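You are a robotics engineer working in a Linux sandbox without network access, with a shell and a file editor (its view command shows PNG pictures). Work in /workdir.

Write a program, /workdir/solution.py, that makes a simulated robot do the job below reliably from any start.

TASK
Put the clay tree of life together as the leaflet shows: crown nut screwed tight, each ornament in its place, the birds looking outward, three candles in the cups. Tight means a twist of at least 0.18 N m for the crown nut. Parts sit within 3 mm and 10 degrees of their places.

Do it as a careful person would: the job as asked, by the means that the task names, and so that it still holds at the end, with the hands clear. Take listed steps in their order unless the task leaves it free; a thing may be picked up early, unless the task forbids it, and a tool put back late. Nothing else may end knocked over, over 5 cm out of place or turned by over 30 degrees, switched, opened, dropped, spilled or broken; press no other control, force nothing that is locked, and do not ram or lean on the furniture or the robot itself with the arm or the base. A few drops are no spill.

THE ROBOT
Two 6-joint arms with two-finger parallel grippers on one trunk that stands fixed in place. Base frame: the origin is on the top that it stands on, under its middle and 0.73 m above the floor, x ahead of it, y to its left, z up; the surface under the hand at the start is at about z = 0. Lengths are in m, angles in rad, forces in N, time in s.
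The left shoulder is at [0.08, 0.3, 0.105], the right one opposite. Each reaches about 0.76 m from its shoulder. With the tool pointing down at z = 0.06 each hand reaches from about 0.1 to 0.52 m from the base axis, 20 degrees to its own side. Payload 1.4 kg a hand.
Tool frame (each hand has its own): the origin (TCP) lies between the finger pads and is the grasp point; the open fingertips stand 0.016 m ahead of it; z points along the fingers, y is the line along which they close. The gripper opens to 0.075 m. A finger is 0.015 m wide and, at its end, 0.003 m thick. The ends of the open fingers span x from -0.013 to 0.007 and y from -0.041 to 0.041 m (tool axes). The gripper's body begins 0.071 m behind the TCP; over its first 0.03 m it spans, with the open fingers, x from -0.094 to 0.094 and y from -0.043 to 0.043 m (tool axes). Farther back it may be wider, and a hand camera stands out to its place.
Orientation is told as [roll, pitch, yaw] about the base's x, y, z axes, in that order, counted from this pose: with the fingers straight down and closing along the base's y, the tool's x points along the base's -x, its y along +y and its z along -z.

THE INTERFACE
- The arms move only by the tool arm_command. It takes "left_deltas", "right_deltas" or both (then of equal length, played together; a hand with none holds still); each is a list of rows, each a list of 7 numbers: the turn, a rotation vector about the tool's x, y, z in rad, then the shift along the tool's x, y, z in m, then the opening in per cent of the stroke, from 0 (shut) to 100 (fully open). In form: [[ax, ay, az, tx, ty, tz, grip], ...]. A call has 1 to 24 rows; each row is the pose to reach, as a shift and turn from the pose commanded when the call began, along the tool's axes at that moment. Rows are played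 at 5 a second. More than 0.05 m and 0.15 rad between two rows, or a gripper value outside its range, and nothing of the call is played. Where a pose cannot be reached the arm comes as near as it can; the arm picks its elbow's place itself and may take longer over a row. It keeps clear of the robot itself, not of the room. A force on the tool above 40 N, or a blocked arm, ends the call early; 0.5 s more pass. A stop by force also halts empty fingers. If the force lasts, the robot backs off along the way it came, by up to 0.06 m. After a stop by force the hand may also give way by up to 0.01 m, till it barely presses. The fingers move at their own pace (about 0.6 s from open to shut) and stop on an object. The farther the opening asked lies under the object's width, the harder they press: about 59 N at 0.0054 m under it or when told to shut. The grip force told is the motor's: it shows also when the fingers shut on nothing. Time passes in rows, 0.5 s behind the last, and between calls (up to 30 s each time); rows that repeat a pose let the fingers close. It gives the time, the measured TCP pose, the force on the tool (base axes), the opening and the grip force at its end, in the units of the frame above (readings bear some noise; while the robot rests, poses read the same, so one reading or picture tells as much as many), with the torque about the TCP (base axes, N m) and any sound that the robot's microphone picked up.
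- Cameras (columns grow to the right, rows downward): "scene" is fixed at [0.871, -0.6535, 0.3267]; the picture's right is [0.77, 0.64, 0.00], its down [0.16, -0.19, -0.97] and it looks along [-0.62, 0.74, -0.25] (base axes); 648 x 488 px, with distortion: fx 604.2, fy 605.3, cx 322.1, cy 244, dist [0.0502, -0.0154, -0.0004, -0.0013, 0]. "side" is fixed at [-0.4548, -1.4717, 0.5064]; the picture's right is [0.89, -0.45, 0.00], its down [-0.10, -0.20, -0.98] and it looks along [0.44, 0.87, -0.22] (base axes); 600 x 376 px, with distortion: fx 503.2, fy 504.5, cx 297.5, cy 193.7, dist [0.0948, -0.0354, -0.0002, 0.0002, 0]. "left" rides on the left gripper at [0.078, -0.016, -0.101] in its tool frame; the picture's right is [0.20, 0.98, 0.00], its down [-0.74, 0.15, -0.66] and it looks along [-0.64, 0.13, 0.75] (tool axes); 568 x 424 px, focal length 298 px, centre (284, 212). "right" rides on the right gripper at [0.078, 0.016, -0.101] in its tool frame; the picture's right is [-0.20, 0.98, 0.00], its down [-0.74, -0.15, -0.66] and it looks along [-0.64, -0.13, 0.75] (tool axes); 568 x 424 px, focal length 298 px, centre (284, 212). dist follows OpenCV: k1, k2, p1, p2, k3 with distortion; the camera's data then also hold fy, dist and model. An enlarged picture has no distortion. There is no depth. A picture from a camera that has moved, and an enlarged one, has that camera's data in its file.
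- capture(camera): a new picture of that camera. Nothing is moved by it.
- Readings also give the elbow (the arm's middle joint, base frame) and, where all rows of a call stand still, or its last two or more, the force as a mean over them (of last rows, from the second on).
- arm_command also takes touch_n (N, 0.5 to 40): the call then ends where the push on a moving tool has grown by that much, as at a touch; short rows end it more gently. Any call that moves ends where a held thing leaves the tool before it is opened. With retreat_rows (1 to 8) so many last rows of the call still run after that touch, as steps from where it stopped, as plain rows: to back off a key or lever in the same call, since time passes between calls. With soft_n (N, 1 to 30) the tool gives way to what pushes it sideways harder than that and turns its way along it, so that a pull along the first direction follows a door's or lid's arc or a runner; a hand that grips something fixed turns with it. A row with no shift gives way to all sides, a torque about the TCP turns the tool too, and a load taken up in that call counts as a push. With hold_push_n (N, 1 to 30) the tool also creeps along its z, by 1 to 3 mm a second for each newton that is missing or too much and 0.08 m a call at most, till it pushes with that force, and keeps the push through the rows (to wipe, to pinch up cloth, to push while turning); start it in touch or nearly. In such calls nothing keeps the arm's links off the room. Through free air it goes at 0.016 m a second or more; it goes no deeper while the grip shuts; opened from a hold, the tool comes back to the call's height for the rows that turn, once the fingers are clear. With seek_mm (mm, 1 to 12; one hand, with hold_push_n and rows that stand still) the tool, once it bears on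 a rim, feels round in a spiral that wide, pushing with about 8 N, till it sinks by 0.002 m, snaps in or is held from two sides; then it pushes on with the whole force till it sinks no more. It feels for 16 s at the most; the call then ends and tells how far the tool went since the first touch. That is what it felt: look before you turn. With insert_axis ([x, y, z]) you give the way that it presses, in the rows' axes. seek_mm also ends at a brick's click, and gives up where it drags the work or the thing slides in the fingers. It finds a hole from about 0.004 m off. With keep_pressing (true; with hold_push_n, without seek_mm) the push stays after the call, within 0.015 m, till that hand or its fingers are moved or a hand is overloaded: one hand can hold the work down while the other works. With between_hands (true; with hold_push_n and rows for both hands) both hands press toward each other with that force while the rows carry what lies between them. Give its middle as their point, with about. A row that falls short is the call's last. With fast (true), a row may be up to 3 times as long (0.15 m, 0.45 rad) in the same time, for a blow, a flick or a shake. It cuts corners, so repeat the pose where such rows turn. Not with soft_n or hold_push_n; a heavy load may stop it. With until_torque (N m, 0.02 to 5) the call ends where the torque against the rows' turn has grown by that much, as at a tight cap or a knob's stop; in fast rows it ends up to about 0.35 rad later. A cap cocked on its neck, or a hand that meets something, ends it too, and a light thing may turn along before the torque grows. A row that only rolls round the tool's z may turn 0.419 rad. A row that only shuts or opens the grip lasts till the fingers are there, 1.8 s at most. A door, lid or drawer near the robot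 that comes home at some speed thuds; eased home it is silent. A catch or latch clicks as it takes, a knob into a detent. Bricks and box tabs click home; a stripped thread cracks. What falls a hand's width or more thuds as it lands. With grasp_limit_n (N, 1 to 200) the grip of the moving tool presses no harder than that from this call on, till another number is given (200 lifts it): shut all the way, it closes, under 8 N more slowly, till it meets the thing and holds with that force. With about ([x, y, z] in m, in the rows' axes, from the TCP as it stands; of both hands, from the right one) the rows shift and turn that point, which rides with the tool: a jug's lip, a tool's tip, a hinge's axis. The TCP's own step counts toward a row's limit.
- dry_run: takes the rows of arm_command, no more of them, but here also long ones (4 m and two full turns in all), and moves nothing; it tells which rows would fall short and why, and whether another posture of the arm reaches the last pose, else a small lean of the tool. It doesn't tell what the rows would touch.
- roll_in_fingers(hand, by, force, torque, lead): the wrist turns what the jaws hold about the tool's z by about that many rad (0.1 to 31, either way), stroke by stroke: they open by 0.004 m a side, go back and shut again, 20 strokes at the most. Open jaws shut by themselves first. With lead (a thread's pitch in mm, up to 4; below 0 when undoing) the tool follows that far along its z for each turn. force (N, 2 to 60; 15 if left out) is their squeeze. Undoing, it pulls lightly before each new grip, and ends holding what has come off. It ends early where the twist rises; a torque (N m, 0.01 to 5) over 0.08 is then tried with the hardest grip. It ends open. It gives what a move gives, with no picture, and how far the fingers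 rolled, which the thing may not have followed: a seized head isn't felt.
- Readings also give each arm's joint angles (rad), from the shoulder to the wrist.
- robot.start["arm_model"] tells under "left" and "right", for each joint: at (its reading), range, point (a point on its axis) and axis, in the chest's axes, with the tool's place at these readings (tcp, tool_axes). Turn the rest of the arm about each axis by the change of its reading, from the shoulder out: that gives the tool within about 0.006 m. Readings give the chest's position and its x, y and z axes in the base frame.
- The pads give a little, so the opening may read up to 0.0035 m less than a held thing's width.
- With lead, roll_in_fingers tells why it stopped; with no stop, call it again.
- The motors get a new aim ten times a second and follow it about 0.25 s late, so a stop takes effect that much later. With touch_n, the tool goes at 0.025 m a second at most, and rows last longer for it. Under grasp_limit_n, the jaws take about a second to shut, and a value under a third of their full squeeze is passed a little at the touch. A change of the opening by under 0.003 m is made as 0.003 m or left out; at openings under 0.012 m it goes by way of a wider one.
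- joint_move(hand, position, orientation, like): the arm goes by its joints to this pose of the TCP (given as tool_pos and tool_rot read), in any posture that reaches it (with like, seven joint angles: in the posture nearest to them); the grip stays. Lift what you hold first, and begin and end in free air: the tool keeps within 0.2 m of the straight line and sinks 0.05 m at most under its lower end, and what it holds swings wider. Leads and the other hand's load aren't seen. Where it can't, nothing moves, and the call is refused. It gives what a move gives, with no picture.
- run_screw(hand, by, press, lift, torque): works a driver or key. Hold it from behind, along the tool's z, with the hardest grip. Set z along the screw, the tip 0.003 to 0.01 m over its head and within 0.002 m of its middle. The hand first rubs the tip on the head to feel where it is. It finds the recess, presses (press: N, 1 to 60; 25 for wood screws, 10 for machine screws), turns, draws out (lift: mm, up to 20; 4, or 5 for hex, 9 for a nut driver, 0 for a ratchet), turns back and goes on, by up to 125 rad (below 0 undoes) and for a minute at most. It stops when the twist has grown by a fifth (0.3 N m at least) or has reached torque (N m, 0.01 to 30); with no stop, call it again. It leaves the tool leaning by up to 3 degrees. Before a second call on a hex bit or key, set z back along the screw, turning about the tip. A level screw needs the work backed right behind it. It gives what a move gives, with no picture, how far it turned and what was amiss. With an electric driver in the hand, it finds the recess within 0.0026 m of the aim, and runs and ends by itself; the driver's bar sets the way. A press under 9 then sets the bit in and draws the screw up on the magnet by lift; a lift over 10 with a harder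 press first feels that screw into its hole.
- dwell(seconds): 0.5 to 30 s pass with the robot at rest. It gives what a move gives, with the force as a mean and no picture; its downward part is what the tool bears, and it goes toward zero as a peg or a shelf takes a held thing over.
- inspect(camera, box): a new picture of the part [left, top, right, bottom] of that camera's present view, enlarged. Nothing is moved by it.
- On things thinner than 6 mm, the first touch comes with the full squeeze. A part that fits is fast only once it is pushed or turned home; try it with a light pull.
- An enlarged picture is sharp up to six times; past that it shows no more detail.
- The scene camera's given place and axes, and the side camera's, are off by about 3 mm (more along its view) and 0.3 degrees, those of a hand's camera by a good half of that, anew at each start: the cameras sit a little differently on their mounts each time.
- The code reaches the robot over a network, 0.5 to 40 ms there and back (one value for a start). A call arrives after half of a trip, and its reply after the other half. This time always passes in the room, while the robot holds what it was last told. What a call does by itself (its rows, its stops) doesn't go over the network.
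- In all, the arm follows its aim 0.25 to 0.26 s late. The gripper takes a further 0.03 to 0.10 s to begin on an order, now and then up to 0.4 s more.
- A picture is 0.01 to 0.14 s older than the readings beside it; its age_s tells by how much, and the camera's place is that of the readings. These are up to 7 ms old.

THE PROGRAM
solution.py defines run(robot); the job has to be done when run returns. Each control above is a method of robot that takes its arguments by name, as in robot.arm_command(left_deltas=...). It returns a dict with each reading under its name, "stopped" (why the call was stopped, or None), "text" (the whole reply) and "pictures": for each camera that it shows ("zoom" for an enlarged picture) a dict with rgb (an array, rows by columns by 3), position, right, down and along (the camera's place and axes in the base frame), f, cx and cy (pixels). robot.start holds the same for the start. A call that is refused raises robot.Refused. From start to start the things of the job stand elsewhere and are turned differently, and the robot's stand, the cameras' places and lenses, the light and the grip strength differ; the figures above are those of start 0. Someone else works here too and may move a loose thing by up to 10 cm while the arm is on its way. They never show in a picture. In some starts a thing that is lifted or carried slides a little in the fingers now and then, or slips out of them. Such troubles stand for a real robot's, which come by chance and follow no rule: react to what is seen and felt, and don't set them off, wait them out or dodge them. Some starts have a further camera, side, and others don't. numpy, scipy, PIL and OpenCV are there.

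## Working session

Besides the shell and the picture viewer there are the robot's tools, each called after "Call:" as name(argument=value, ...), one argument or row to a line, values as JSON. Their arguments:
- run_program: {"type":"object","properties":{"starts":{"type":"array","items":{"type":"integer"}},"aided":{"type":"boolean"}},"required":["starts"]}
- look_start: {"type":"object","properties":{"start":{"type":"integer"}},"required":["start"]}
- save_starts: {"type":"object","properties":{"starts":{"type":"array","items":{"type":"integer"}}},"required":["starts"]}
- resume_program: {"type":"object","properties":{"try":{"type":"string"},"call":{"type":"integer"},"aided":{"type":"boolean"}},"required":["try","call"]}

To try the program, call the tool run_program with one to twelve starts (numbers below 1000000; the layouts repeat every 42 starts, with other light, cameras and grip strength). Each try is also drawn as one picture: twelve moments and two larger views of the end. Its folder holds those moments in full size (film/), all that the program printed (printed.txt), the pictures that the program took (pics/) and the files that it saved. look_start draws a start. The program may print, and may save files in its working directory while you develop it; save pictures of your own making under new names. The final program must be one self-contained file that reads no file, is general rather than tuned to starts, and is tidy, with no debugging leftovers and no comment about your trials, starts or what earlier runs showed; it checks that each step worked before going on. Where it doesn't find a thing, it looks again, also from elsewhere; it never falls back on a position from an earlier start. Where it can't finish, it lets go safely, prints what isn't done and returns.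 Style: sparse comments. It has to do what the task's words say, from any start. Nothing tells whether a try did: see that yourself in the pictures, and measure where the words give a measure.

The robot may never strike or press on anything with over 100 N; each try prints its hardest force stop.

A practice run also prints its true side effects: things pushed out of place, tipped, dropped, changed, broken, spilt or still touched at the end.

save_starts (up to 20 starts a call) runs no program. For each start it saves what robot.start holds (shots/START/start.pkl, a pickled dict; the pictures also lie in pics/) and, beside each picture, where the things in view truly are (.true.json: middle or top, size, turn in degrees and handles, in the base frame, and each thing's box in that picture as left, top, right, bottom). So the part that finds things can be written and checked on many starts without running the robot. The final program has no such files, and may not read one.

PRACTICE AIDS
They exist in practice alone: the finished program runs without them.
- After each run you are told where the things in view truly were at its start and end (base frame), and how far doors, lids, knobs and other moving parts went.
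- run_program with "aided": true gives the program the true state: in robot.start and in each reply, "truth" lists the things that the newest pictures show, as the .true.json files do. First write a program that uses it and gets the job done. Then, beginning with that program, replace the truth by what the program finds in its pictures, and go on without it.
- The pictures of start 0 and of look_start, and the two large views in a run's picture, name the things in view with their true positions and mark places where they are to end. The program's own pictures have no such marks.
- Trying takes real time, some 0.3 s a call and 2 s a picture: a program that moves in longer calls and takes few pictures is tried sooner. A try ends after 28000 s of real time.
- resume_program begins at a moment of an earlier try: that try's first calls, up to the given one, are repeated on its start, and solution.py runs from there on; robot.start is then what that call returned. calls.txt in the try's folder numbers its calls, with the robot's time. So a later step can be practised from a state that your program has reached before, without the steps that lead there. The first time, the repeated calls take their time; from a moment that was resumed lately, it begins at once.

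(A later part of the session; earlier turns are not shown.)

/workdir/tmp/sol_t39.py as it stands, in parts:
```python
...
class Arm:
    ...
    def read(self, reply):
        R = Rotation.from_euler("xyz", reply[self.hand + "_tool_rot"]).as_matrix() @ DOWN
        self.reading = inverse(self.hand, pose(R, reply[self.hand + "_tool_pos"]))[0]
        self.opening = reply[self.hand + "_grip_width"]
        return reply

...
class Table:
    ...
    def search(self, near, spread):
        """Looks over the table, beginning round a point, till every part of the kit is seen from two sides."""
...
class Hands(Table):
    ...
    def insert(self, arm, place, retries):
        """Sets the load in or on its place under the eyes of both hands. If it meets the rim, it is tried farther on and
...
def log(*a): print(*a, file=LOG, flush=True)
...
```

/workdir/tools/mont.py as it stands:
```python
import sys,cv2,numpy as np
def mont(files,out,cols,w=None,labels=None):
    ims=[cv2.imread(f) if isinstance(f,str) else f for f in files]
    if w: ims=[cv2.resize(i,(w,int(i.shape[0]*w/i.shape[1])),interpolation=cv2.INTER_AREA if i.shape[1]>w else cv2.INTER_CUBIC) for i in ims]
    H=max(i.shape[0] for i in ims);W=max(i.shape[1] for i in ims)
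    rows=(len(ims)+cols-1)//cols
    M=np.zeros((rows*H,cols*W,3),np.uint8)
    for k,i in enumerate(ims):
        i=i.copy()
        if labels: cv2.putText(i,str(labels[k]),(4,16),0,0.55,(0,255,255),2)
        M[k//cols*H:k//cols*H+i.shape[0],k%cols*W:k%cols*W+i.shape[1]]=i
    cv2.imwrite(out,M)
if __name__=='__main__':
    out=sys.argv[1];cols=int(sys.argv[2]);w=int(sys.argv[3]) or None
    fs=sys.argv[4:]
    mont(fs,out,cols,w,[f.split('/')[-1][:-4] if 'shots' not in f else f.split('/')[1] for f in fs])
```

```bash
cd /workdir && cat tools/harness.py
```

```text
# ---- development harness
import pickle, time, base64, zlib, os, sys, traceback
np.set_printoptions(precision=1, suppress=True, linewidth=190)
SHOTS = []; T00 = time.time(); JOB = None; DRAW = True
LOG = open('log.txt', 'w')
def log(*a): print(*a, file=LOG, flush=True)
def draw(view, items, name):
    SHOTS.append(name)
    if not DRAW: return
    im = view.rgb[:, :, ::-1].astype(np.uint8).copy()
    for k, (s, T) in enumerate(items):
        h = view.hands + [o for j, (s2, P) in enumerate(list(items)) if j != k for o in outlines(view, s2, P)]
        X, n, a, b = contour(view, s, T, h, 5)
        for p in view.pixels(X): cv2.circle(im, (int(p[0] * 16 - 8), int(p[1] * 16 - 8)), 14, (255, 255, 255), -1, cv2.LINE_AA, 4)
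    cv2.imwrite(f"d{len(SHOTS):04d}_{name.replace(' ', '_')}.jpg", im, [cv2.IMWRITE_JPEG_QUALITY, 80])
class Counted:
    def __init__(s, robot): s._r = robot; s.n = 0; s.t = 0; s.pics = 0
    def __getattr__(s, k):
        f = getattr(s._r, k)
        if k in ('start', 'Refused'): return f
        def g(**kw):
            r = f(**kw); s.n += 1; s.t = r.get('time_s', s.t); s.last = r; s.pics += k in ('capture', 'inspect')
            if r.get('stopped'): log('   !! STOP', s.n, r['stopped'])
            for l in r.get('text', '').split('\n'):
                if 'out of reach' in l: log('   !! REACH', s.n, l)
                if 'sound' in l or 'heard' in l: log('   !! SOUND', s.n, l)
            return r
        return g
def save_state(job, name):
    ix = lambda t: job.things.index(t) if t in job.things else None
    st = dict(things=[(t.kind.name, t.pose, ix(t.host)) for t in job.things], fixtures=[(t.kind.name, t.pose) for t in job.fixtures], yard=job.yard and job.yard.points,
              parts=[(ix(p.part), p.seat) for p in job.steps], flags={k: getattr(job, k) for k in ('surveyed', 'stand_chosen', 'tight', 'lost_at')},
              arms=[{k: v for k, v in a.__dict__.items() if k in ('flaws', 'aim', 'bias', 'sense', 'grip', 'told_lens', 'sightings', 'held', 'screen', 'window')} for a in job.arms],
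              loads=[ix(a.load) for a in job.arms], call=job.robot.n, rng=job.rng.bit_generator.state)
    pickle.dump(st, open(f'state_{job.robot.n:04d}_{name.replace(" ", "_")}.pkl', 'wb'))
def load_state(job, st):
    job.things = [Thing(job.kinds[n], T) for n, T, h in st['things']]; job.fixtures = [Thing(job.kinds[n], T) for n, T in st['fixtures']]
    job.yard = ConvexHull(st['yard']) if st.get('yard') is not None else None; job.fence_in(); at = lambda k: None if k is None else job.things[k]
    for t, s in zip(job.things, st['things']): t.host = at(s[2])
    for p, (k, seat) in zip(job.steps, st['parts']):
        p.part = at(k)
        if p.name in ('foot', 'crown nut'): p.seat = seat
    job.foot = job.things[0]; job.__dict__.update(st['flags']); job.rng.bit_generator.state = st['rng']
    for a, d, k in zip(job.arms, st['arms'], st['loads']): a.__dict__.update(d); a.assume(a.flaws); a.load = at(k)
    job.robot.n = st['call'] + 2
_recognise = recognise
def recognise(patches, kinds, others):
    r = _recognise(patches, kinds, others); score, kind, T = r
    name = f"rec{len(patches)} {kind.name if kind else None} {score:.2f}"
    if kind:
        draw(patches[-1].view, [(kind.shape, T)], name)
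        log('     ', len(SHOTS), name, apply(T, kind.centre) * 1e3, 'tilt', round(angle(T[:3, 2], EZ) / DEG), 'low', round(apply(T, kind.points)[:, 2].min() * 1e3, 1))
    return r
_find_board = find_board
def find_board(views, masks, corners, places):
    score, T = _find_board(views, masks, corners, places); log('   board', corners[2] * 1e3, round(score, 2), T[:3, 3] * 1e3, round(heading(T) / DEG, 1))
    return score, T
_find_disc = find_disc
def find_disc(view):
    r = _find_disc(view); log('      disc', round(r[0], 2), r[1] * 1e3); return r
_calibrate = calibrate
def calibrate(arm, foot, movable):
    r = _calibrate(arm, foot, movable); log('      calib', arm.hand, len(arm.sightings), 'worst', round(r[1], 1), r[0][:3, 3] * 1e3); return r
_fit = Table.fit
def fit(self, views, thing, belief, reaches, start=None):
    f = _fit(self, views, thing, belief, reaches, start); who = sys._getframe(1).f_code.co_name; c = thing.kind.centre
    if start is None and (who != "spot_foot" or f.score > 0.5):
        n0 = len(SHOTS) + 1
        if who != 'anchored' or f.score < 0.4:
            for v in (views[-1:] if who == 'locate' else views if who != 'follow_host' or f.score < 0.4 else []): draw(v, [(thing.kind.shape, f.pose)], f'{who} {thing.kind.name} {f.score:.2f}')
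        P = thing.kind.like(f.pose, thing.pose)
        log('      ', who, thing.kind.name, len(views), round(f.score, 2), 'deg', gap(thing.pose, P)[:3] / DEG, 'mm', (apply(P, c) - thing.centre) * 1e3, f'd{n0}' if len(SHOTS) >= n0 else '', f'c{self.robot.n}')
    return f
Table.fit = fit
def traced(cls, name, before=None, after=None):
    f = getattr(cls, name)
    def g(*a, **k):
        if before: before(*a, **k)
        r = f(*a, **k)
        if after: after(r, *a, **k)
        return r
    setattr(cls, name, g)
def stamp(job): return f'[call {job.robot.n} t {job.robot.t:.0f} real {time.time() - T00:.0f}]'
def tiltof(G): return round(angle(G[:3, 2], -EZ) / DEG)
for _n in ('begin', 'fill', 'stand_foot', 'screw', 'straighten', 'review', 'recover'):
    traced(Job, _n, lambda job, place, _n=_n: (log(_n.upper(), place.name, stamp(job)), save_state(job, _n + '_' + place.name)))
traced(Job, 'carry', lambda job, leg: log('  carry', leg.thing.kind.name, leg.thing.centre * 1e3, 'tilt', round(angle(leg.thing.pose[:3, 2], EZ) / DEG), leg.arm.hand, 'cost', round(leg.cost, 2), 'w', leg.width * 1e3, 'in part', tiltof(leg.grasp), 'on table', tiltof(leg.thing.pose @ leg.grasp), '->', leg.end.name, leg.end.pose[:3, 3] * 1e3, stamp(job)))
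traced(Job, 'choose_stand', None, lambda r, job: log('  stand', job.foot.pose[:3, 3] * 1e3, round(heading(job.foot.pose) / DEG), '->', job.steps[0].seat[:3, 3] * 1e3, round(heading(job.steps[0].seat) / DEG)))
traced(Job, 'bear', None, lambda r, job, arm, goal, h, *a, **k: log('    bear', round(h * 1e3, 1), 'off', (arm.load.pose[:3, 3] - goal[:3, 3] - h * EZ) * 1e3, 'tilt', round(angle(arm.load.pose[:3, 2], goal[:3, 2]) / DEG, 1), 'F', arm.reply[arm.hand + '_ft_force'], 'w', round(arm.opening * 1e3, 1)))
traced(Job, 'fit_load', None, lambda r, job, arm, *a: log('    !! SLID' if r > 0.007 else '    load off', round(r * 1e3, 1)) if r > 0.004 else None)
traced(Job, 'post', None, lambda r, job, arm, point, *a: log('    post', len(r), ((r[-1].tool @ r[-1].lens)[:3, 3] - point) * 1e3, 'own', ((arm.tool @ arm.lens)[:3, 3] - point) * 1e3, stamp(job)))
traced(Job, 'best_stroke', None, lambda r, job, thing, *a: log('    stroke', r[0].hand, 'w', r[2] * 1e3, 'tilt', tiltof(r[1]), 'by', round(r[3] / DEG)))
traced(Job, 'swivel', None, lambda r, job, arm, start, axis, a0, a, *_, **k: log('    swivel', round(a / DEG), 'off', gap(swivelled(start, a, axis), arm.tool)[3:] * 1e3, 'F', arm.reply[arm.hand + '_ft_force'], 'T', arm.reply[arm.hand + '_wrist_torque'], 'z', round(arm.tool[2, 3] * 1e3, 1)) if a else None)
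traced(Job, 'nut_dots', None, lambda r, job, *a: log('    dots', round(abs(r), 3), round(np.angle(r) / DEG / 10, 1), 'tree', round(heading(job.foot.pose) / DEG, 1), job.foot.pose[:2, 3] * 1e3))
traced(Job, 'thread_left', None, lambda r, job, *a: log('    thread left', round(r * 1e3, 2), stamp(job)))
for _n in ('search', 'find_foot', 'learn_both', 'lay_aside', 'check', 'set_down', 'insert', 'descend'): traced(Job, _n, lambda job, *a, _n=_n: log('   ', _n, stamp(job)))
traced(Job, 'search', None, lambda r, job, *a: log('   searched: missing', [k.name for k in job.missing()], 'unsure', [t.kind.name for t in job.things if t.glimpse], stamp(job)))
_pinch = Hands.pinch
def pinch(self, arm, width, squeeze):
    try: _pinch(self, arm, width, squeeze)
    finally: log('    pinch', round(width * 1e3, 1), '->', round(arm.opening * 1e3, 1), arm.reply[arm.hand + '_gripper_force'])
Hands.pinch = pinch
TROUBLES = []; MAXT = 8
def _tinit(self, *a):
    TROUBLES.append(type(self))
    if TROUBLES.count(Trouble) > MAXT: log('ABORT', *a); JOB.reviewed = True
    Exception.__init__(self, *a); log('  !! TROUBLE', type(self).__name__, *a, [f.name for f in traceback.extract_stack()[-7:-1] if f.name != 'g'], stamp(JOB))
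Trouble.__init__ = _tinit
def setup(robot):
    global JOB
    JOB = job = Job(Counted(robot))
    if STATE: load_state(job, pickle.loads(zlib.decompress(base64.b64decode(STATE))))
    return job
def run(robot):
    job = setup(robot)
    try: job.work()
    finally:
        job.finish(); save_state(job, 'end'); print(stamp(job), 'pics', job.robot.pics)
```

```bash
cd /workdir && cat src/d_world.py; sed -n 1,163p src/b_shapes.py
```

```text
# ---------------------------------------------------------------- kinds of things

class Field:
    """Distances from a shape, kept on a grid."""

    def __init__(self, shape, cell):
        points = np.vstack([p.points for p in shape])
        self.cell, self.low = cell, points.min(0) - 12 * cell
        solid = np.zeros(np.ceil(np.ptp(points, axis=0) / cell).astype(int) + 25, bool)
        for piece in shape:
            a = ((piece.points.min(0) - self.low) / cell).astype(int)
            b = ((piece.points.max(0) - self.low) / cell).astype(int) + 2
            X = np.moveaxis(np.mgrid[a[0]:b[0], a[1]:b[1], a[2]:b[2]], 0, -1) * cell + self.low
            depth = (X @ piece.planes[:, :3].T + piece.planes[:, 3]).max(-1)
            solid[a[0]:b[0], a[1]:b[1], a[2]:b[2]] |= depth < 0.35 * cell
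        self.far = (distance_transform_edt(~solid) * cell).astype(np.float32)
        self.skin = np.argwhere(solid & (distance_transform_edt(solid) < 1.5)) * cell + self.low

    def __call__(self, X):
        at = (X - self.low) / self.cell
        inside = np.clip(at, 0, np.array(self.far.shape) - 1)
        i = (inside + 0.5).astype(int)
        return self.far[i[..., 0], i[..., 1], i[..., 2]] + 0.8 * self.cell * np.abs(at - inside).max(-1)


def finger_balls():
    balls = []
    for z, x0, x1, thick in ((14.7, -5.5, 6, 2.6), (11.5, -9, 6.3, 3), (8, -12, 6.5, 3.4), (4, -15, 6.8, 3.8), (-1, -19, 7, 4.4),
                             (-7, -23, 7.5, 5.2), (-14, -29, 8, 6.4), (-22, -35, 8.6, 9), (-31, -44, 9.5, 12), (-42, -70, 11, 18),
                             (-55, -94, 14, 26)):
        for x in np.linspace(x0 + thick / 2, x1 - thick / 2, int((x1 - x0 - thick) / (thick + 2)) + 2):
            balls.append((x, thick / 2, z, thick / 2))
    return np.array(balls) * MM


FINGER_BALLS = finger_balls()
TOPPLE = 0.006
HAND = {1: finger(1), -1: finger(-1), 0: palm()}


def hand_balls(hand, opening):
    """Balls (x, y, z, radius) in the tool's frame that fill the fingers, the gripper and its camera."""
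    s = SIDE[hand]
    body = [(x, y, -88, 19) for x in (-78, -55, -30, -4) for y in (-27, 0, 27)] + [(-44, 0, z, 34) for z in (-120, -150)]
    camera = [(x, -s * x / 5, -112, 9) for x in (5, 20, 35, 50)] + [(84, -s * 17, -109, 23)]
    one = FINGER_BALLS + [0, opening / 2, 0, 0]
    return np.vstack([np.array(camera + body) * MM, one, one * [1, -1, 1, 1]])


# A way to hold a part: the tool's pose in the part's frame, the width there, and how awkward it is.
Hold = namedtuple("Hold", "grasp width awkward")


def between_pads(X):
    """Middle and width of the points (tool's frame) that the pads would close on, and how easily they would slide out."""
    beyond = np.max([X[:, 2] - 0.016, X[:, 0] - 0.006, 0.6 * X[:, 2] - 0.8 * X[:, 0] - 0.014], 0)
    inner, outer = X[beyond < -0.002], X[beyond < 0.001]
    if len(inner) < 20 or np.ptp(outer[:, 1]) > np.ptp(inner[:, 1]) + 0.0015:
        return 0.0, 0.0, np.inf
    low, high = outer[:, 1].min(), outer[:, 1].max()
    one, other = outer[outer[:, 1] < low + 0.0012, ::2], outer[outer[:, 1] > high - 0.0012, ::2]
    skew = norm(one.mean(0) - other.mean(0)) / (high - low + MM)
    return (low + high) / 2, high - low, 40 * skew ** 2 + 20 / min(len(one), len(other))


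def grips(centre, width, tilts, depths, frames=(np.eye(3),), ease=0.0):
    """Ways to hold a place (mm) on a part. A tilt above 0 lowers the camera; depth is how far the place lies from
    the TCP toward the fingertips."""
    found = []
    for frame, tilt, depth in itertools.product(frames, tilts, depths):
        R = frame @ DOWN @ spin(1, -tilt * DEG)
        place = (np.array(centre) - R @ [-2 + depth / 6, 0, depth]) * MM
        found.append(Hold(pose(R, place), width * MM, ease + abs(tilt - 15) / 90 + (depth - min(depths)) / 20))
    return found


class Kind:
    """A sort of thing. Copies are its turns about z that look alike; rests and leans are the tilts (degrees) at which
    it may lie, leans only by chance and at any of the rolls about its z; a pinned one cannot stand on the table.
    Lays are the poses in which it may be set down, each with the pose that it then sinks to and how unwelcome it is."""

    def __init__(self, name, shape, colour=None, cell=1.0, copies=1, holds=(), rests=(0,), leans=(), rolls=(0,), pinned=False, squeeze=25):
        self.name, self.shape, self.colour = name, shape, colour
        self.pinned, self.squeeze = pinned, squeeze
        self.points = np.vstack([p.points for p in shape])
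        self.centre = (self.points.min(0) + self.points.max(0)) / 2
        self.radius = float(np.linalg.norm(self.points - self.centre, axis=1).max())
        self.field = Field(shape, cell * MM)
        skin = self.field.skin
        self.area = 0.27 * len(skin) * (cell * MM) ** 2
        self.balls = skin[np.unique((skin / (3.5 * cell * MM + 0.002)).round(), axis=0, return_index=True)[1]]
        self.round = copies > 2
        self.copies = pose(spin(2, np.arange(copies) * 2 * np.pi / copies))
        self.rests = [self.resting(spin(0, tilt * DEG)) for tilt in rests]
        self.snap = 0.22 if leans else 0.4
        self.lays = [(rest, rest, 0.5 if tilt else 6.0 * self.pinned) for tilt, rest in zip(rests, self.rests) if tilt != 180] * 2
        self.lays += [(shifted(self.resting(spin(0, (tilt + off) * DEG)), TOPPLE * EZ), rest, 2.5)
                      for tilt, rest in zip(rests, self.rests) for off in (-11, 11) if tilt % 180]
        self.attitudes = [self.resting(spin(2, yaw * DEG) @ spin(0, tilt * DEG) @ spin(2, roll * DEG)) for tilt in (*rests, *leans)
                          for roll in (rolls if tilt in leans and tilt % 180 else [0])
                          for yaw in range(0, 360 if tilt % 180 else max(360 // copies, 45), 15)]
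        self.holds = [h for h in holds if self.closes(h)]

    def closes(self, hold):
        balls = hand_balls("left", hold.width + 4 * MM)
        return (self.field(apply(hold.grasp, balls[:, :3])) - balls[:, 3]).min() > 0

    def spare_holds(self, T):
        """Further ways to shift it as it lies in this pose: from above, wherever two faces oppose each other."""
        skin, found = apply(T, self.field.skin), []
        for yaw, tilt in itertools.product(range(0, 360, 15), range(-45, 46, 15)):
            R = spin(2, yaw * DEG) @ DOWN @ spin(1, -tilt * DEG)
            tip = np.r_[apply(T, self.centre)[:2], skin[:, 2].min() + 0.003 + 0.006 * abs(R[2, 0])]
            sure = []
            for shift in np.arange(-0.024, 0.025, 0.003):
                tool = pose(R, tip + shift * unit(R[:, 0] * [1, 1, 0]) - 0.016 * R[:, 2])
                middle, width, slippery = between_pads(apply(inv(tool), skin))
                awkward = 0.6 + slippery + abs(tilt) / 90 + 20 * abs(shift) + 50 * max(width - 0.03, 0)
                if 0.003 < width < 0.055 and slippery < 3:
                    sure.append(Hold(inv(T) @ tool @ pose(None, middle * EY), 0.002 * np.round(width / 0.002), awkward))
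            found += sorted(filter(self.closes, sure), key=lambda hold: hold.awkward)[:1]
        return found

    def resting(self, R):
        """The pose in which it stands turned by R on the table, its middle over the origin."""
        middle = R @ self.centre
        return pose(R, [-middle[0], -middle[1], -(self.points @ R[2]).min()])

    def apart(self, A, B):
        """The angle between two attitudes, as far as they can be told apart."""
        if self.round:
            return angle(A[:3, 2], B[:3, 2])
        return norm(gap(self.like(A, B), B)[:3])

    def like(self, T, model):
        """Of the poses that look the same as T, the one that is turned most like the model."""
        M = T[:3, :3].T @ model[:3, :3]
        a, step = np.arctan2(M[1, 0] - M[0, 1], M[0, 0] + M[1, 1]), 2 * np.pi / len(self.copies)
        return T @ pose(spin(2, a if self.round else step * np.round(a / step)))

    def settled(self, T):
        """A measured pose made level and set on the table, where it nearly is so."""
        up, middle = T[2, :3], apply(T, self.centre)
        for rest in self.rests:
            true = rest[2, :3]
            if self.round:
                true = spin(2, np.arctan2(up[1], up[0]) - np.arctan2(true[1], true[0])) @ true
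            if angle(true, up) < self.snap:
                T = nudged(T, np.r_[turn_of(swing(T[:3, :3] @ true, EZ)), 0, 0, 0], middle)
        low = apply(T, self.points)[:, 2].min()
        return shifted(T, -low * EZ) if low < 0.004 else T


def make_kinds():
    steep, any_way = range(-60, 61, 10), [*range(-60, 61, 10), -135, -120, -105, -90, -75, 75, 90, 105, 120, 135]
    both = [spin(2, 0.0), spin(2, np.pi)]

    def across(slope):
        return [spin(1, -slope * DEG) @ spin(2, a) for a in (np.pi / 2, -np.pi / 2)]

    flat = [s * t for s in (-1, 1) for t in (50, 60, 70, 80, 90, 100)]
    perch = (grips((2, 0, 28.5), 14, range(-120, 121, 15), (3, 9), both)
             + grips((-16, 0, 37), 8.6, flat, (8, 11, 13), across(44), 0.2)
             + grips((2.5, 0, 26), 24.5, flat, (8, 11, 13), across(20), 0.6))
    ornament = dict(copies=24, pinned=True)
    kinds = [
        Kind("foot", foot(), BLUE, 2, 2, holds=grips((0, 0, 112), 5.6, range(-90, 91, 10), (2,))
             + grips((0, 0, 112), 9, range(-90, 91, 10), (2,), [spin(2, np.pi / 2)]), squeeze=200),
        Kind("long bough", long_bough(), BLUE, 1.5, 2, leans=(92, 180), squeeze=200,
             holds=grips((48, 0, 31), 7, steep, (4,)) + grips((-48, 0, 31), 7, steep, (4,), ease=0.4)),
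        Kind("short bough", short_bough(), BLUE, 1, 2, leans=(60, 90, 117, 180), squeeze=40, holds=grips((0, 0, 14), 33.2, steep, (5, 9))
             + grips((52, 0, 33), 14.7, range(-60, 61, 20), (6,), spin(2, np.radians(range(0, 360, 45))), 2.0)),
        Kind("bead", bead(), ORANGE, copies=24, holds=grips((0, 0, 21), 34, any_way, (2, 8)), rests=(0, 90)),
        Kind("crown nut", nut(), YELLOW, copies=24, holds=grips((0, 0, 25), 30, any_way, (2, 8)), rests=(0, 90, 180)),
        Kind("candle", candle(), PURPLE, copies=24, rests=(0, 90),
             holds=grips((0, 0, 46), 18, any_way, (3, 8, 11)) + grips((0, 0, 34), 18, steep, (3, 8, 11), ease=0.1)),
        Kind("pomegranate", pomegranate(), RED, holds=grips((0, 0, 26.6), 28, any_way, (3, 8)),
             rests=(0, 68), leans=(95, 121, 146, 180), **ornament),
        Kind("cactus", cactus(), GREEN, holds=grips((0, 0, 33), 24.5, any_way, (3, 8)),
             rests=(0, 91), leans=(65, 128, 180), **ornament)]
    for name, colour in (("pink flower", PINK), ("orange flower", ORANGE)):
        kinds.append(Kind(name, flower(colour), colour, holds=grips((0, 0, 26.7), 29.5, any_way, (3, 8)),
                          rests=(0, 59, 93, 180), leans=(125, 160), **ornament))
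    for name, colour in (("teal bird", TEAL), ("yellow bird", YELLOW)):
        kinds.append(Kind(name, bird(colour), colour, holds=perch, rests=(90, -90), pinned=True,
                          leans=(0, 65, 117, 180), rolls=range(0, 360, 30)))
    kinds += [Kind("leaflet", leaflet(), cell=4), Kind("pin rack", rack(60, 115), cell=2), Kind("candle rack", rack(30, 85), cell=2),
              Kind("arm mount", arm_mount(), cell=3), Kind("pole", pole(), cell=4)]
    return {kind.name: kind for kind in kinds}


class Thing:
    """A thing on the table or on its host; one that was seen only once keeps that patch."""

    def __init__(self, kind, T=np.eye(4), glimpse=None):
        self.kind, self.pose, self.glimpse = kind, T, glimpse
        self.host = None

    @property
    def points(self):
        return apply(self.pose, self.kind.points)

    @property
    def centre(self):
        return apply(self.pose, self.kind.centre)

    @property
    def balls(self):
        return apply(self.pose, self.kind.balls)

    def carried_by(self, other):
        return self is other or (self.host is not None and self.host.carried_by(other))


def distances(things, X, radii):
    """How far each set of balls (X: sets, balls, 3) stays from the things; no more than 0.04 m is told."""
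    flat = X.reshape(-1, 3)
    radii = np.broadcast_to(radii, X.shape[:-1]).ravel()
    least = np.full(len(flat), 0.04)
    low, high = (flat - radii[:, None] - 0.04).T.copy(), (flat + radii[:, None] + 0.04).T.copy()
    for thing in things:
        a, b = thing.points.min(0), thing.points.max(0)
        i = np.flatnonzero((low[2] < b[2]) & (low[1] < b[1]) & (high[1] > a[1]) & (low[0] < b[0]) & (high[0] > a[0]))
        if len(i):
            least[i] = np.minimum(least[i], thing.kind.field(apply(inv(thing.pose), flat[i])) - radii[i])
    return least.reshape(X.shape[:-1]).min(-1)


LINK_RADII = np.array([40, 40, 48, 44, 36, 34, 34, 34, 42, 40, 38, 36]) * MM


def link_balls(points, axes):
    """Middles of the balls that fill upper arm, forearm and wrist, from the joints' points and axes."""
    def between(a, b, shares):
        return a[..., None, :] + np.array(shares)[:, None] * (b - a)[..., None, :]
    shoulder, elbow, knuckle, wrist = (points[..., j, :] for j in (1, 2, 3, 4))
    crook = elbow + 0.06 * np.cross(unit(knuckle - elbow), axes[..., 2, :])
    return np.concatenate([between(shoulder, elbow, (0.55, 0.77, 1)), between(crook, knuckle, np.linspace(0, 1, 6)),
                           between(knuckle, wrist, (0.5, 1)), (wrist + 0.044 * axes[..., 4, :])[..., None, :]], -2)


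# ---------------------------------------------------------------- shapes
# A shape is a list of convex pieces of one colour each. Sizes are in mm; z runs up from a part's lowest point.

BLUE, PINK, GREEN, RED, ORANGE, YELLOW, TEAL, PURPLE, WOOD, GREY, DARK, METAL = range(12)


class Piece:
    def __init__(self, colour, points):
        hull = ConvexHull(np.asarray(points, float) * MM)
        self.colour = colour
        self.points = hull.points[hull.vertices]
        self.planes = np.unique(hull.equations.round(7), axis=0)


def lathe(colour, profile, x=0.0, y=0.0, sides=32):
    a = np.arange(sides) * 2 * np.pi / sides
    return Piece(colour, [(x + r * np.cos(t), y + r * np.sin(t), z) for r, z in profile for t in a])


def slab(colour, outline, y0, y1):
    return Piece(colour, [(x, y, z) for x, z in outline for y in (y0, y1)])


def block(colour, xs, ys, zs):
    return Piece(colour, list(itertools.product(xs, ys, zs)))


def rod(colour, a, b, r, end=None, sides=16):
    """A round bar between two points of the xz plane, of radius r, or from r to end."""
    a, b = np.array([a[0], 0, a[1]], float), np.array([b[0], 0, b[1]], float)
    t = np.arange(sides)[:, None] * 2 * np.pi / sides
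    ring = np.cos(t) * EY + np.sin(t) * np.cross(EY, unit(b - a))
    return Piece(colour, np.vstack([a + r * ring, b + (r if end is None else end) * ring]))


def bevelled(colour, outline, half, bevel):
    outline = np.array(outline, float)
    inner = outline - bevel * unit(outline - outline.mean(0))
    layers = ((outline, half - bevel), (0.7 * outline + 0.3 * inner, half - 0.3 * bevel), (inner, half))
    return Piece(colour, [(x, s * y, z) for ring, y in layers for x, z in ring for s in (-1, 1)])


def lobes(colour, count, profile, width):
    """Ribs round the z axis; the profile gives their crests."""
    top = max(r for r, _ in profile)
    t = np.radians([-80, -50, -25, 0, 25, 50, 80])
    lobe = [((top - width + width * np.cos(a)) * r / top, width * np.sin(a) * r / top, z) for r, z in profile for a in t]
    lobe = np.array(lobe + [(0, 0, profile[0][1]), (0, 0, profile[-1][1])])
    return [Piece(colour, lobe @ spin(2, 2 * np.pi * k / count).T) for k in range(count)]


def disc(x, z, r, sides=12):
    return [(x + r * np.cos(a), z + r * np.sin(a)) for a in np.arange(sides) * 2 * np.pi / sides]


def leaf(x, z, slope, length, width):
    along, across = np.array([np.cos(slope), np.sin(slope)]), np.array([-np.sin(slope), np.cos(slope)])
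    rim = ((-1, 0), (-0.25, 0.95), (0.15, 0.95), (1, 0), (0.15, -0.95), (-0.25, -0.95))
    return [(x, z) + along * length * s + across * width * t for s, t in rim]


def pin():
    return lathe(METAL, [(1.7, 0), (2.5, 0.9), (2.5, 15)], sides=16)


def socket(x, y, top):
    return lathe(GREEN, [(7.35, top - 19.5), (7.35, top)], x, y)


def foot():
    return [lathe(BLUE, [(73.1, 0), (74, 13), (72.7, 15.3), (40.1, 18.3)], sides=64),
            lathe(PINK, [(40.1, 18.3), (22.9, 25.4)], sides=48), lathe(PINK, [(22.9, 25.4), (16, 43.2)]),
            lathe(PINK, [(16, 43.2), (17.1, 51)]), block(DARK, (-4.5, 4.5), (-2.8, 2.8), (51, 139)),
            lathe(METAL, [(3, 139), (3, 149)], sides=16),
            *(socket(x, y, 36.9) for x in (-36, 36) for y in (-41, 41))]


def bough(path, leaves, extras):
    half = [rod(BLUE, a, b, 6.8) for a, b in zip(path, path[1:])] + extras
    half += [slab(GREEN, leaf(x, z, -26 * DEG, 10.8, 4.8), s * 5.5, s * 7.8) for x, z in leaves for s in (-1, 1)]
    hub = [lathe(BLUE, [(14.8, 0), (17.85, 5), (17.85, 21.1), (14.8, 26)]), block(METAL, (-5.4, 5.4), (-3.6, 3.6), (25, 26.05))]
    return hub + half + [Piece(p.colour, p.points * [-1, 1, 1] / MM) for p in half]


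def long_bough():
    crest = [slab(GREEN, leaf(48 + 23.8 * np.sin(a), 31 + 23.8 * np.cos(a), np.pi / 2 - a, 7.9, 4.7), -1.8, 1.8)
             for a in np.radians([-35, 0, 35])]
    extras = [bevelled(BLUE, disc(48, 31, 18.1), 3.2, 2.5), slab(RED, disc(48, 31, 4.3), -4.2, 4.2), socket(90, 0, 33.8),
              lathe(YELLOW, [(7.5, 32.5), (15, 36.8)], 135), lathe(YELLOW, [(15.05, 36.8), (15.05, 53.3), (14.1, 54)], 135), *crest]
    path = [(10, 14.8), (45.5, 7.6), (116, 7.6), (131, 15.3), (135, 22), (135, 32.5)]
    return bough(path, [(42.2, 8.7), (66.1, 8), (115, 8)], extras)


def short_bough():
    return bough([(10, 14), (36.5, 8.8), (49.6, 10.5), (52, 16), (52, 22)], [(34.2, 9.6)], [socket(52, 0, 41.5)])


def pomegranate():
    return [pin(), lathe(RED, [(6.2, 14.9), (12.7, 19), (14, 21.6), (14, 31.8), (12.4, 34.8), (4, 40)]),
            lathe(YELLOW, [(3.9, 40), (5.65, 44.1)], sides=12)]


def cactus():
    return [pin(), *lobes(GREEN, 12, [(8.4, 15.2), (12.5, 19.3), (12.5, 43.5), (10.55, 47.25), (4.1, 51)], 2.5),
            lathe(PINK, [(3.45, 51), (5.05, 54.2)], sides=10)]


def flower(colour):
    return [pin(), lathe(colour, [(7, 15.3), (7, 21)]),
            *lobes(colour, 8, [(13.1, 21), (15.3, 22.5), (15.3, 30.9), (14.2, 32)], 4.35),
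            lathe(GREY, [(5.9, 32), (5.1, 34.1), (2.5, 35.4)], sides=16)]


def bird(colour):
    body = [(-8, 19.8), (7.3, 19), (11.8, 21.5), (14.25, 26.5), (15, 29.5), (11.6, 35.6), (4.2, 37.1), (-9.8, 34.9), (-11.9, 31.8)]
    wing = [(-9.3, 31.1), (1.8, 33.1), (5.7, 30.7), (7.1, 28.6), (6.4, 25.9), (2.4, 23), (-0.9, 23.3)]
    return [pin(), lathe(colour, [(7, 15), (7, 20)]), bevelled(colour, body, 7, 3),
            bevelled(colour, [(-9.8, 26.4), (-7.2, 34.1), (-19.25, 45.9), (-24.55, 39)], 4.2, 1),
            lathe(colour, [(5.5, 34.7), (6.95, 36.6), (6.95, 43.15), (5.5, 45.4), (1.5, 47.4)], 10, sides=20),
            rod(ORANGE, (16, 41), (24.1, 41), 2.85, 0.3, sides=10), slab(GREY, wing, -7.2, 7.2)]


def candle():
    return [lathe(PURPLE, [(8.5, 0), (9, 0.5), (9, 61.8), (2.8, 68)])]


def bead():
    return [lathe(ORANGE, [(14, 0), (17.5, 8), (17.5, 28), (14, 36)])]


def nut():
    return [lathe(PINK, [(12, 0), (12, 12.5)]), lathe(YELLOW, [(11, 12.5), (15, 16.8)]),
            lathe(YELLOW, [(15.05, 16.8), (15.05, 33.3), (14.1, 34)])]


def finger(side):
    """A little oversize, in the tool's frame, with the inner face at y = 0."""
    cuts = [(17.5, -7, 7.5, 3.7), (-16, -32, 9.5, 8), (-32, -47, 11, 13.5), (-50, -90, 13.5, 24), (-62, -96, 15, 30)]
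    return [Piece(DARK, [(x, side * y, z) for z, x0, x1, thick in pair for x in (x0, x1) for y in (0, thick)])
            for pair in zip(cuts, cuts[1:])]


def palm():
    return [block(DARK, (-97, 5), (-52, 52), (-85, -61))]


def leaflet():
    return [slab(GREY, [(0, 0), (205, 0), (152, 260), (148, 260)], -211, 211)]


def rack(x, y):
    return [block(WOOD, (-x, x), (-y, y), (0, 20))]


def arm_mount():
    plate = [(-100, 0), (100, 0), (100, 22), (45, 70), (-45, 70), (-100, 22)]
    return [Piece(DARK, [(x, y, z) for x in (-37, 37) for y, z in plate]), lathe(DARK, [(45, 0), (45, 70), (55, 80), (55, 145)], sides=12)]


def pole():
    return [lathe(DARK, [(57, 0), (57, 105)], sides=12), lathe(DARK, [(32, 105), (32, 600)], sides=12)]
```

```bash
cd /workdir && grep -n "TROUBLE" runs/039_*/log.txt | cut -c1-220; sed -n 835,875p runs/039_start80/log.txt | cut -c1-200
```

```text
runs/039_start105/log.txt:236:  !! TROUBLE NoWay the cactus is not held so that it can be put down there ['fill', 'carry', 'insert', 'bring'] [call 261 t 430 real 603]
runs/039_start107/log.txt:187:  !! TROUBLE NoWay the pomegranate cannot be reached ['_run_code', '<module>', 'run', 'work', 'fill'] [call 281 t 388 real 482]
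runs/039_start107/log.txt:235:  !! TROUBLE Trouble the front right pomegranate is not seen on its seat ['fill', 'carry', 'insert', 'verify'] [call 385 t 543 real 690]
runs/039_start107/log.txt:989:  !! TROUBLE Trouble the yellow bird left the fingers ['carry', 'insert', 'bring', 'travel', 'follow_up'] [call 1124 t 1626 real 2452]
runs/039_start109/log.txt:95:  !! TROUBLE Trouble the crown nut is not where it was ['carry', 'take', '__enter__', 'hand_at', 'locate'] [call 125 t 209 real 259]
runs/039_start109/log.txt:220:  !! TROUBLE Trouble the pomegranate does not show in the fingers ['carry', 'insert', 'watch', 'fit_load'] [call 272 t 460 real 570]
runs/039_start42/log.txt:238:  !! TROUBLE Trouble the bead is not where it was ['carry', 'take', '__enter__', 'hand_at', 'locate'] [call 298 t 508 real 660]
runs/039_start42/log.txt:779:  !! TROUBLE Trouble the yellow bird does not show in the fingers ['carry', 'insert', 'watch', 'fit_load'] [call 819 t 1261 real 1950]
runs/039_start50/log.txt:159:  !! TROUBLE NoWay no free way for the arm ['insert', 'post', '<genexpr>', 'visit', 'travel'] [call 195 t 330 real 396]
runs/039_start50/log.txt:160:  !! TROUBLE NoWay no free way for the arm ['insert', 'post', '<genexpr>', 'visit', 'travel'] [call 195 t 330 real 403]
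runs/039_start50/log.txt:702:  !! TROUBLE Trouble the short bough is not where it was ['screw', 'tighten', 'firm_up', 'nut_dots', 'follow_crown'] [call 654 t 996 real 1709]
runs/039_start56/log.txt:700:  !! TROUBLE Trouble the short bough is not where it was ['screw', 'tighten', 'firm_up', 'nut_dots', 'follow_crown'] [call 670 t 970 real 1599]
runs/039_start80/log.txt:208:  !! TROUBLE Trouble the front right pomegranate is not seen on its seat ['fill', 'carry', 'insert', 'verify'] [call 244 t 373 real 473]
runs/039_start80/log.txt:247:  !! TROUBLE Trouble the pomegranate does not show in the fingers ['carry', 'take', 'look_at_load', 'fit_load'] [call 287 t 479 real 664]
runs/039_start80/log.txt:257:  !! TROUBLE Trouble the pomegranate does not show in the fingers ['lay_aside', 'set_down', 'look_at_load', 'fit_load'] [call 299 t 501 real 697]
runs/039_start80/log.txt:353:  !! TROUBLE Trouble the cactus left the fingers ['carry', 'set_down', 'bring', 'travel', 'follow_up'] [call 397 t 643 real 861]
runs/039_start80/log.txt:368:  !! TROUBLE Trouble the fingers did not close as they should ['fill', 'carry', 'take', 'pinch', 'pinch'] [call 424 t 691 real 919]
runs/039_start80/log.txt:378:  !! TROUBLE Trouble the cactus has moved ['fill', 'carry', 'take', '__enter__', 'hand_at'] [call 438 t 724 real 955]
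runs/039_start80/log.txt:447:  !! TROUBLE Trouble the long bough left the fingers ['carry', 'insert', 'bring', 'travel', 'follow_up'] [call 515 t 837 real 1104]
runs/039_start80/log.txt:860:  !! TROUBLE Trouble the short bough is not where it was ['screw', 'tighten', 'firm_up', 'nut_dots', 'follow_crown'] [call 893 t 1384 real 2134]
runs/039_start80/log.txt:902:  !! TROUBLE Trouble the arm was stopped ['take', '__enter__', 'hand_at', 'visit', 'travel', 'follow_up'] [call 933 t 1455 real 2243]
runs/039_start91/log.txt:118:  !! TROUBLE Trouble the foot is not where it was ['fill', 'carry', 'insert', 'watch'] [call 139 t 212 real 278]
runs/039_start91/log.txt:185:  !! TROUBLE Trouble the front left pomegranate is not seen on its seat ['fill', 'carry', 'insert', 'verify'] [call 195 t 267 real 367]
runs/039_start91/log.txt:480:  !! TROUBLE Trouble the long bough is not where it was ['carry', 'insert', 'descend', 'watch'] [call 489 t 672 real 918]
runs/039_start94/log.txt:429:  !! TROUBLE Trouble the arm was stopped ['take', '__enter__', 'hand_at', 'visit', 'travel', 'follow_up'] [call 453 t 645 real 872]
runs/039_start94/log.txt:791:  !! TROUBLE NoWay the yellow bird cannot be reached ['_run_code', '<module>', 'run', 'work', 'fill'] [call 756 t 1115 real 1982]
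runs/039_start94/log.txt:825:  !! TROUBLE Trouble the arm was stopped ['carry', 'take', '__enter__', 'hand_at', 'follow_up'] [call 802 t 1200 real 2084]
    dots 0.112 1.8 tree -108.7 [315.6 -48.9]
       follow_crown short bough 2 0.64 deg [-0.2 -0.1 -0.6] mm [ 1.2 -2.   0.2] d389 c881
       anchored short bough 1 0.61 deg [0.2 0.  0.2] mm [ 0.2 -0.9  1.2]  c881
       anchored short bough 1 0.64 deg [-0.1  0.1  0.1] mm [1.  3.8 0.6]  c881
       thread_left crown nut 2 0.44 deg [ 1.8 -0.2  0. ] mm [ 0.5 -2.3 -1.1] d391 c881
    thread left 0.0 [call 881 t 1373 real 2084]
    pinch 30.0 -> 29.1 10.8
       follow_crown short bough 1 0.69 deg [0.1 0.1 0.5] mm [-0.1 -1.1  2.4] d393 c884
       anchored short bough 1 0.57 deg [0.1 0.1 0.1] mm [ 0.1 -0.3  2.5]  c884
    dots 0.144 5.0 tree -108.8 [316.7 -52.1]
    swivel -11 off [-0.6  2.   1.6] F [2.0, 0.1, 4.6] T [0.0, -0.04, 0.16] z 162.3
       follow_crown short bough 1 0.7 deg [0.  0.1 0.1] mm [-1.5 -0.1  1.7] d394 c886
       anchored short bough 1 0.65 deg [-0.1  0.2  0.1] mm [ 0.  -0.1  1.7]  c886
    dots 0.126 -1.6 tree -108.7 [315.2 -52.2]
    pinch 30.0 -> 28.1 50.9
    swivel -23 off [-0.5  2.   3.7] F [1.5, -3.0, 8.0] T [0.06, 0.09, 0.33] z 161.5
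       follow_crown short bough 1 0.7 deg [-0.2  0.  -0.2] mm [-0.6  1.4  0.2] d395 c889
       anchored short bough 1 0.6 deg [-0.2 -0.  -0. ] mm [0.  0.1 0.2]  c889
    dots 0.129 -10.8 tree -108.9 [314.6 -50.9]
    swivel -34 off [-0.1  2.5  3.8] F [0.0, -2.2, 3.9] T [0.02, -0.18, 0.36] z 161.5
       follow_crown short bough 1 0.81 deg [-0.3 -0.1 -2.5] mm [-0.7  0.6  0.4] d396 c891
       anchored short bough 1 0.72 deg [-0.3 -0.  -0. ] mm [-0.   0.1  0.5]  c891
    dots 0.115 17.7 tree -111.4 [313.9 -50.4]
    swivel -45 off [2.3 4.6 4.1] F [2.3, 0.5, 4.1] T [-0.17, 0.09, 0.51] z 161.9
       follow_crown short bough 1 0.19 deg [ 0.  -0.1  2.4] mm [1.2 2.1 0.5] d397 c893
  !! TROUBLE Trouble the short bough is not where it was ['screw', 'tighten', 'firm_up', 'nut_dots', 'follow_crown'] [call 893 t 1384 real 2134]
RECOVER crown nut [call 896 t 1388 real 2143]
    find_foot [call 900 t 1396 real 2149]
      disc 0.64 [312. -48.   0.]
      disc 0.64 [312. -40.   0.]
       spot_foot foot 1 0.71 deg [ 0.1  0.  -0. ] mm [-0.3 -0.4  0.4] d398 c905
    check [call 905 t 1402 real 2159]
       follow_host foot 1 0.74 deg [-0.  -0.  -1.1] mm [ 0.7 -0.4  0.4]  c908
       anchored foot 1 0.72 deg [-0.2 -0.  -0. ] mm [-0.1  0.2  1.2]  c908
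       sits crown nut 1 0.75 deg [ 1.3  1.  -0. ] mm [-0.  -0.4  0.8] d399 c908
SCREW crown nut [call 908 t 1413 real 2166]
    stroke left w 30.0 tilt 50 by -120
       locate crown nut 1 0.75 deg [-0.1  0.4  0. ] mm [1.4 1.1 1.4] d400 c910
       locate crown nut 2 0.65 deg [-0.1  0.2  0. ] mm [0.4 0.9 0.2] d401 c913
       locate crown nut 2 0.61 deg [-0.2  0.4  0. ] mm [ 0.4  0.5 -0.3] d402 c915
    post 2 [-196.  -200.7   97.7] own [-126.4  -37.9   31.7] [call 916 t 1427 real 2179]
```

```bash
cd /workdir && python - <<'EOF'
import sys,glob,cv2
sys.path.insert(0,'tools')
from mont import mont
import re
ims=[];names=[]
for s,ln in (('80',859),('50',701),('56',699)):
    L=open(f'runs/039_start{s}/log.txt').read().split('\n')
    for l in L[ln-9:ln+1]: print(s,l[:170])
    d=int(re.search(r' d(\d+)',L[ln-1])[1])
    for k in (d-1,d):
        f=glob.glob(f'runs/039_start{s}/d{k:04d}_*')[0]; ims.append(cv2.imread(f)); names.append(f'{s} {k}')
mont(ims,'tmp/m1.png',2,620,names)
EOF
```

```text
80        follow_crown short bough 1 0.7 deg [-0.2  0.  -0.2] mm [-0.6  1.4  0.2] d395 c889
80        anchored short bough 1 0.6 deg [-0.2 -0.  -0. ] mm [0.  0.1 0.2]  c889
80     dots 0.129 -10.8 tree -108.9 [314.6 -50.9]
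80     swivel -34 off [-0.1  2.5  3.8] F [0.0, -2.2, 3.9] T [0.02, -0.18, 0.36] z 161.5
80        follow_crown short bough 1 0.81 deg [-0.3 -0.1 -2.5] mm [-0.7  0.6  0.4] d396 c891
80        anchored short bough 1 0.72 deg [-0.3 -0.  -0. ] mm [-0.   0.1  0.5]  c891
80     dots 0.115 17.7 tree -111.4 [313.9 -50.4]
80     swivel -45 off [2.3 4.6 4.1] F [2.3, 0.5, 4.1] T [-0.17, 0.09, 0.51] z 161.9
80        follow_crown short bough 1 0.19 deg [ 0.  -0.1  2.4] mm [1.2 2.1 0.5] d397 c893
80   !! TROUBLE Trouble the short bough is not where it was ['screw', 'tighten', 'firm_up', 'nut_dots', 'follow_crown'] [call 893 t 1384 real 2134]
50        follow_crown short bough 1 0.68 deg [-0.4  0.  -5.4] mm [-1.3  1.2  0.7] d323 c650
50        anchored short bough 1 0.61 deg [-0.3  0.  -0.1] mm [0.1 0.1 0.8]  c650
50     dots 0.115 7.9 tree -97.8 [258.4   5.1]
50     swivel -57 off [-0.3  4.4  3.7] F [1.4, 0.1, 4.1] T [-0.03, -0.09, 0.46] z 161.5
50        follow_crown short bough 1 0.69 deg [ -0.3  -0.  -10.5] mm [1.4 1.6 1. ] d324 c652
50        anchored short bough 1 0.68 deg [-0.3  0.  -0.1] mm [0.1 0.2 0.9]  c652
50     dots 0.092 8.0 tree -108.4 [259.8   6.6]
50     swivel -68 off [1.5 3.9 3.4] F [0.1, -1.8, 0.1] T [0.22, -0.22, 0.32] z 161.2
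50        follow_crown short bough 1 0.11 deg [ 0.1 -0.  -0.9] mm [1.4 0.6 0.1] d325 c654
50   !! TROUBLE Trouble the short bough is not where it was ['screw', 'tighten', 'firm_up', 'nut_dots', 'follow_crown'] [call 654 t 996 real 1709]
56        follow_crown short bough 1 0.7 deg [-0.3 -0.1 -0.2] mm [-1.3  0.5  0.8] d332 c666
56        anchored short bough 1 0.61 deg [-0.2  0.  -0.1] mm [ 0. -0.  1.]  c666
56     dots 0.105 -4.1 tree -92.9 [309.2  55.2]
56     swivel -34 off [-2.   2.7  4. ] F [0.6, -1.3, 5.7] T [0.0, -0.04, 0.43] z 161.9
56        follow_crown short bough 1 0.73 deg [-0.4 -0.1 -4.7] mm [-2.   0.4  0.3] d333 c668
56        anchored short bough 1 0.64 deg [-0.3 -0.1 -0.1] mm [-0.  -0.2  0.5]  c668
56     dots 0.1 -10.5 tree -97.6 [307.3  55.4]
56     swivel -45 off [-1.   4.6  4.2] F [0.1, -0.2, 2.9] T [0.01, -0.09, 0.49] z 162.1
56        follow_crown short bough 1 0.19 deg [ 0.2 -0.1  1. ] mm [-0.5  1.2  0.6] d334 c670
56   !! TROUBLE Trouble the short bough is not where it was ['screw', 'tighten', 'firm_up', 'nut_dots', 'follow_crown'] [call 670 t 970 real 1599]
```

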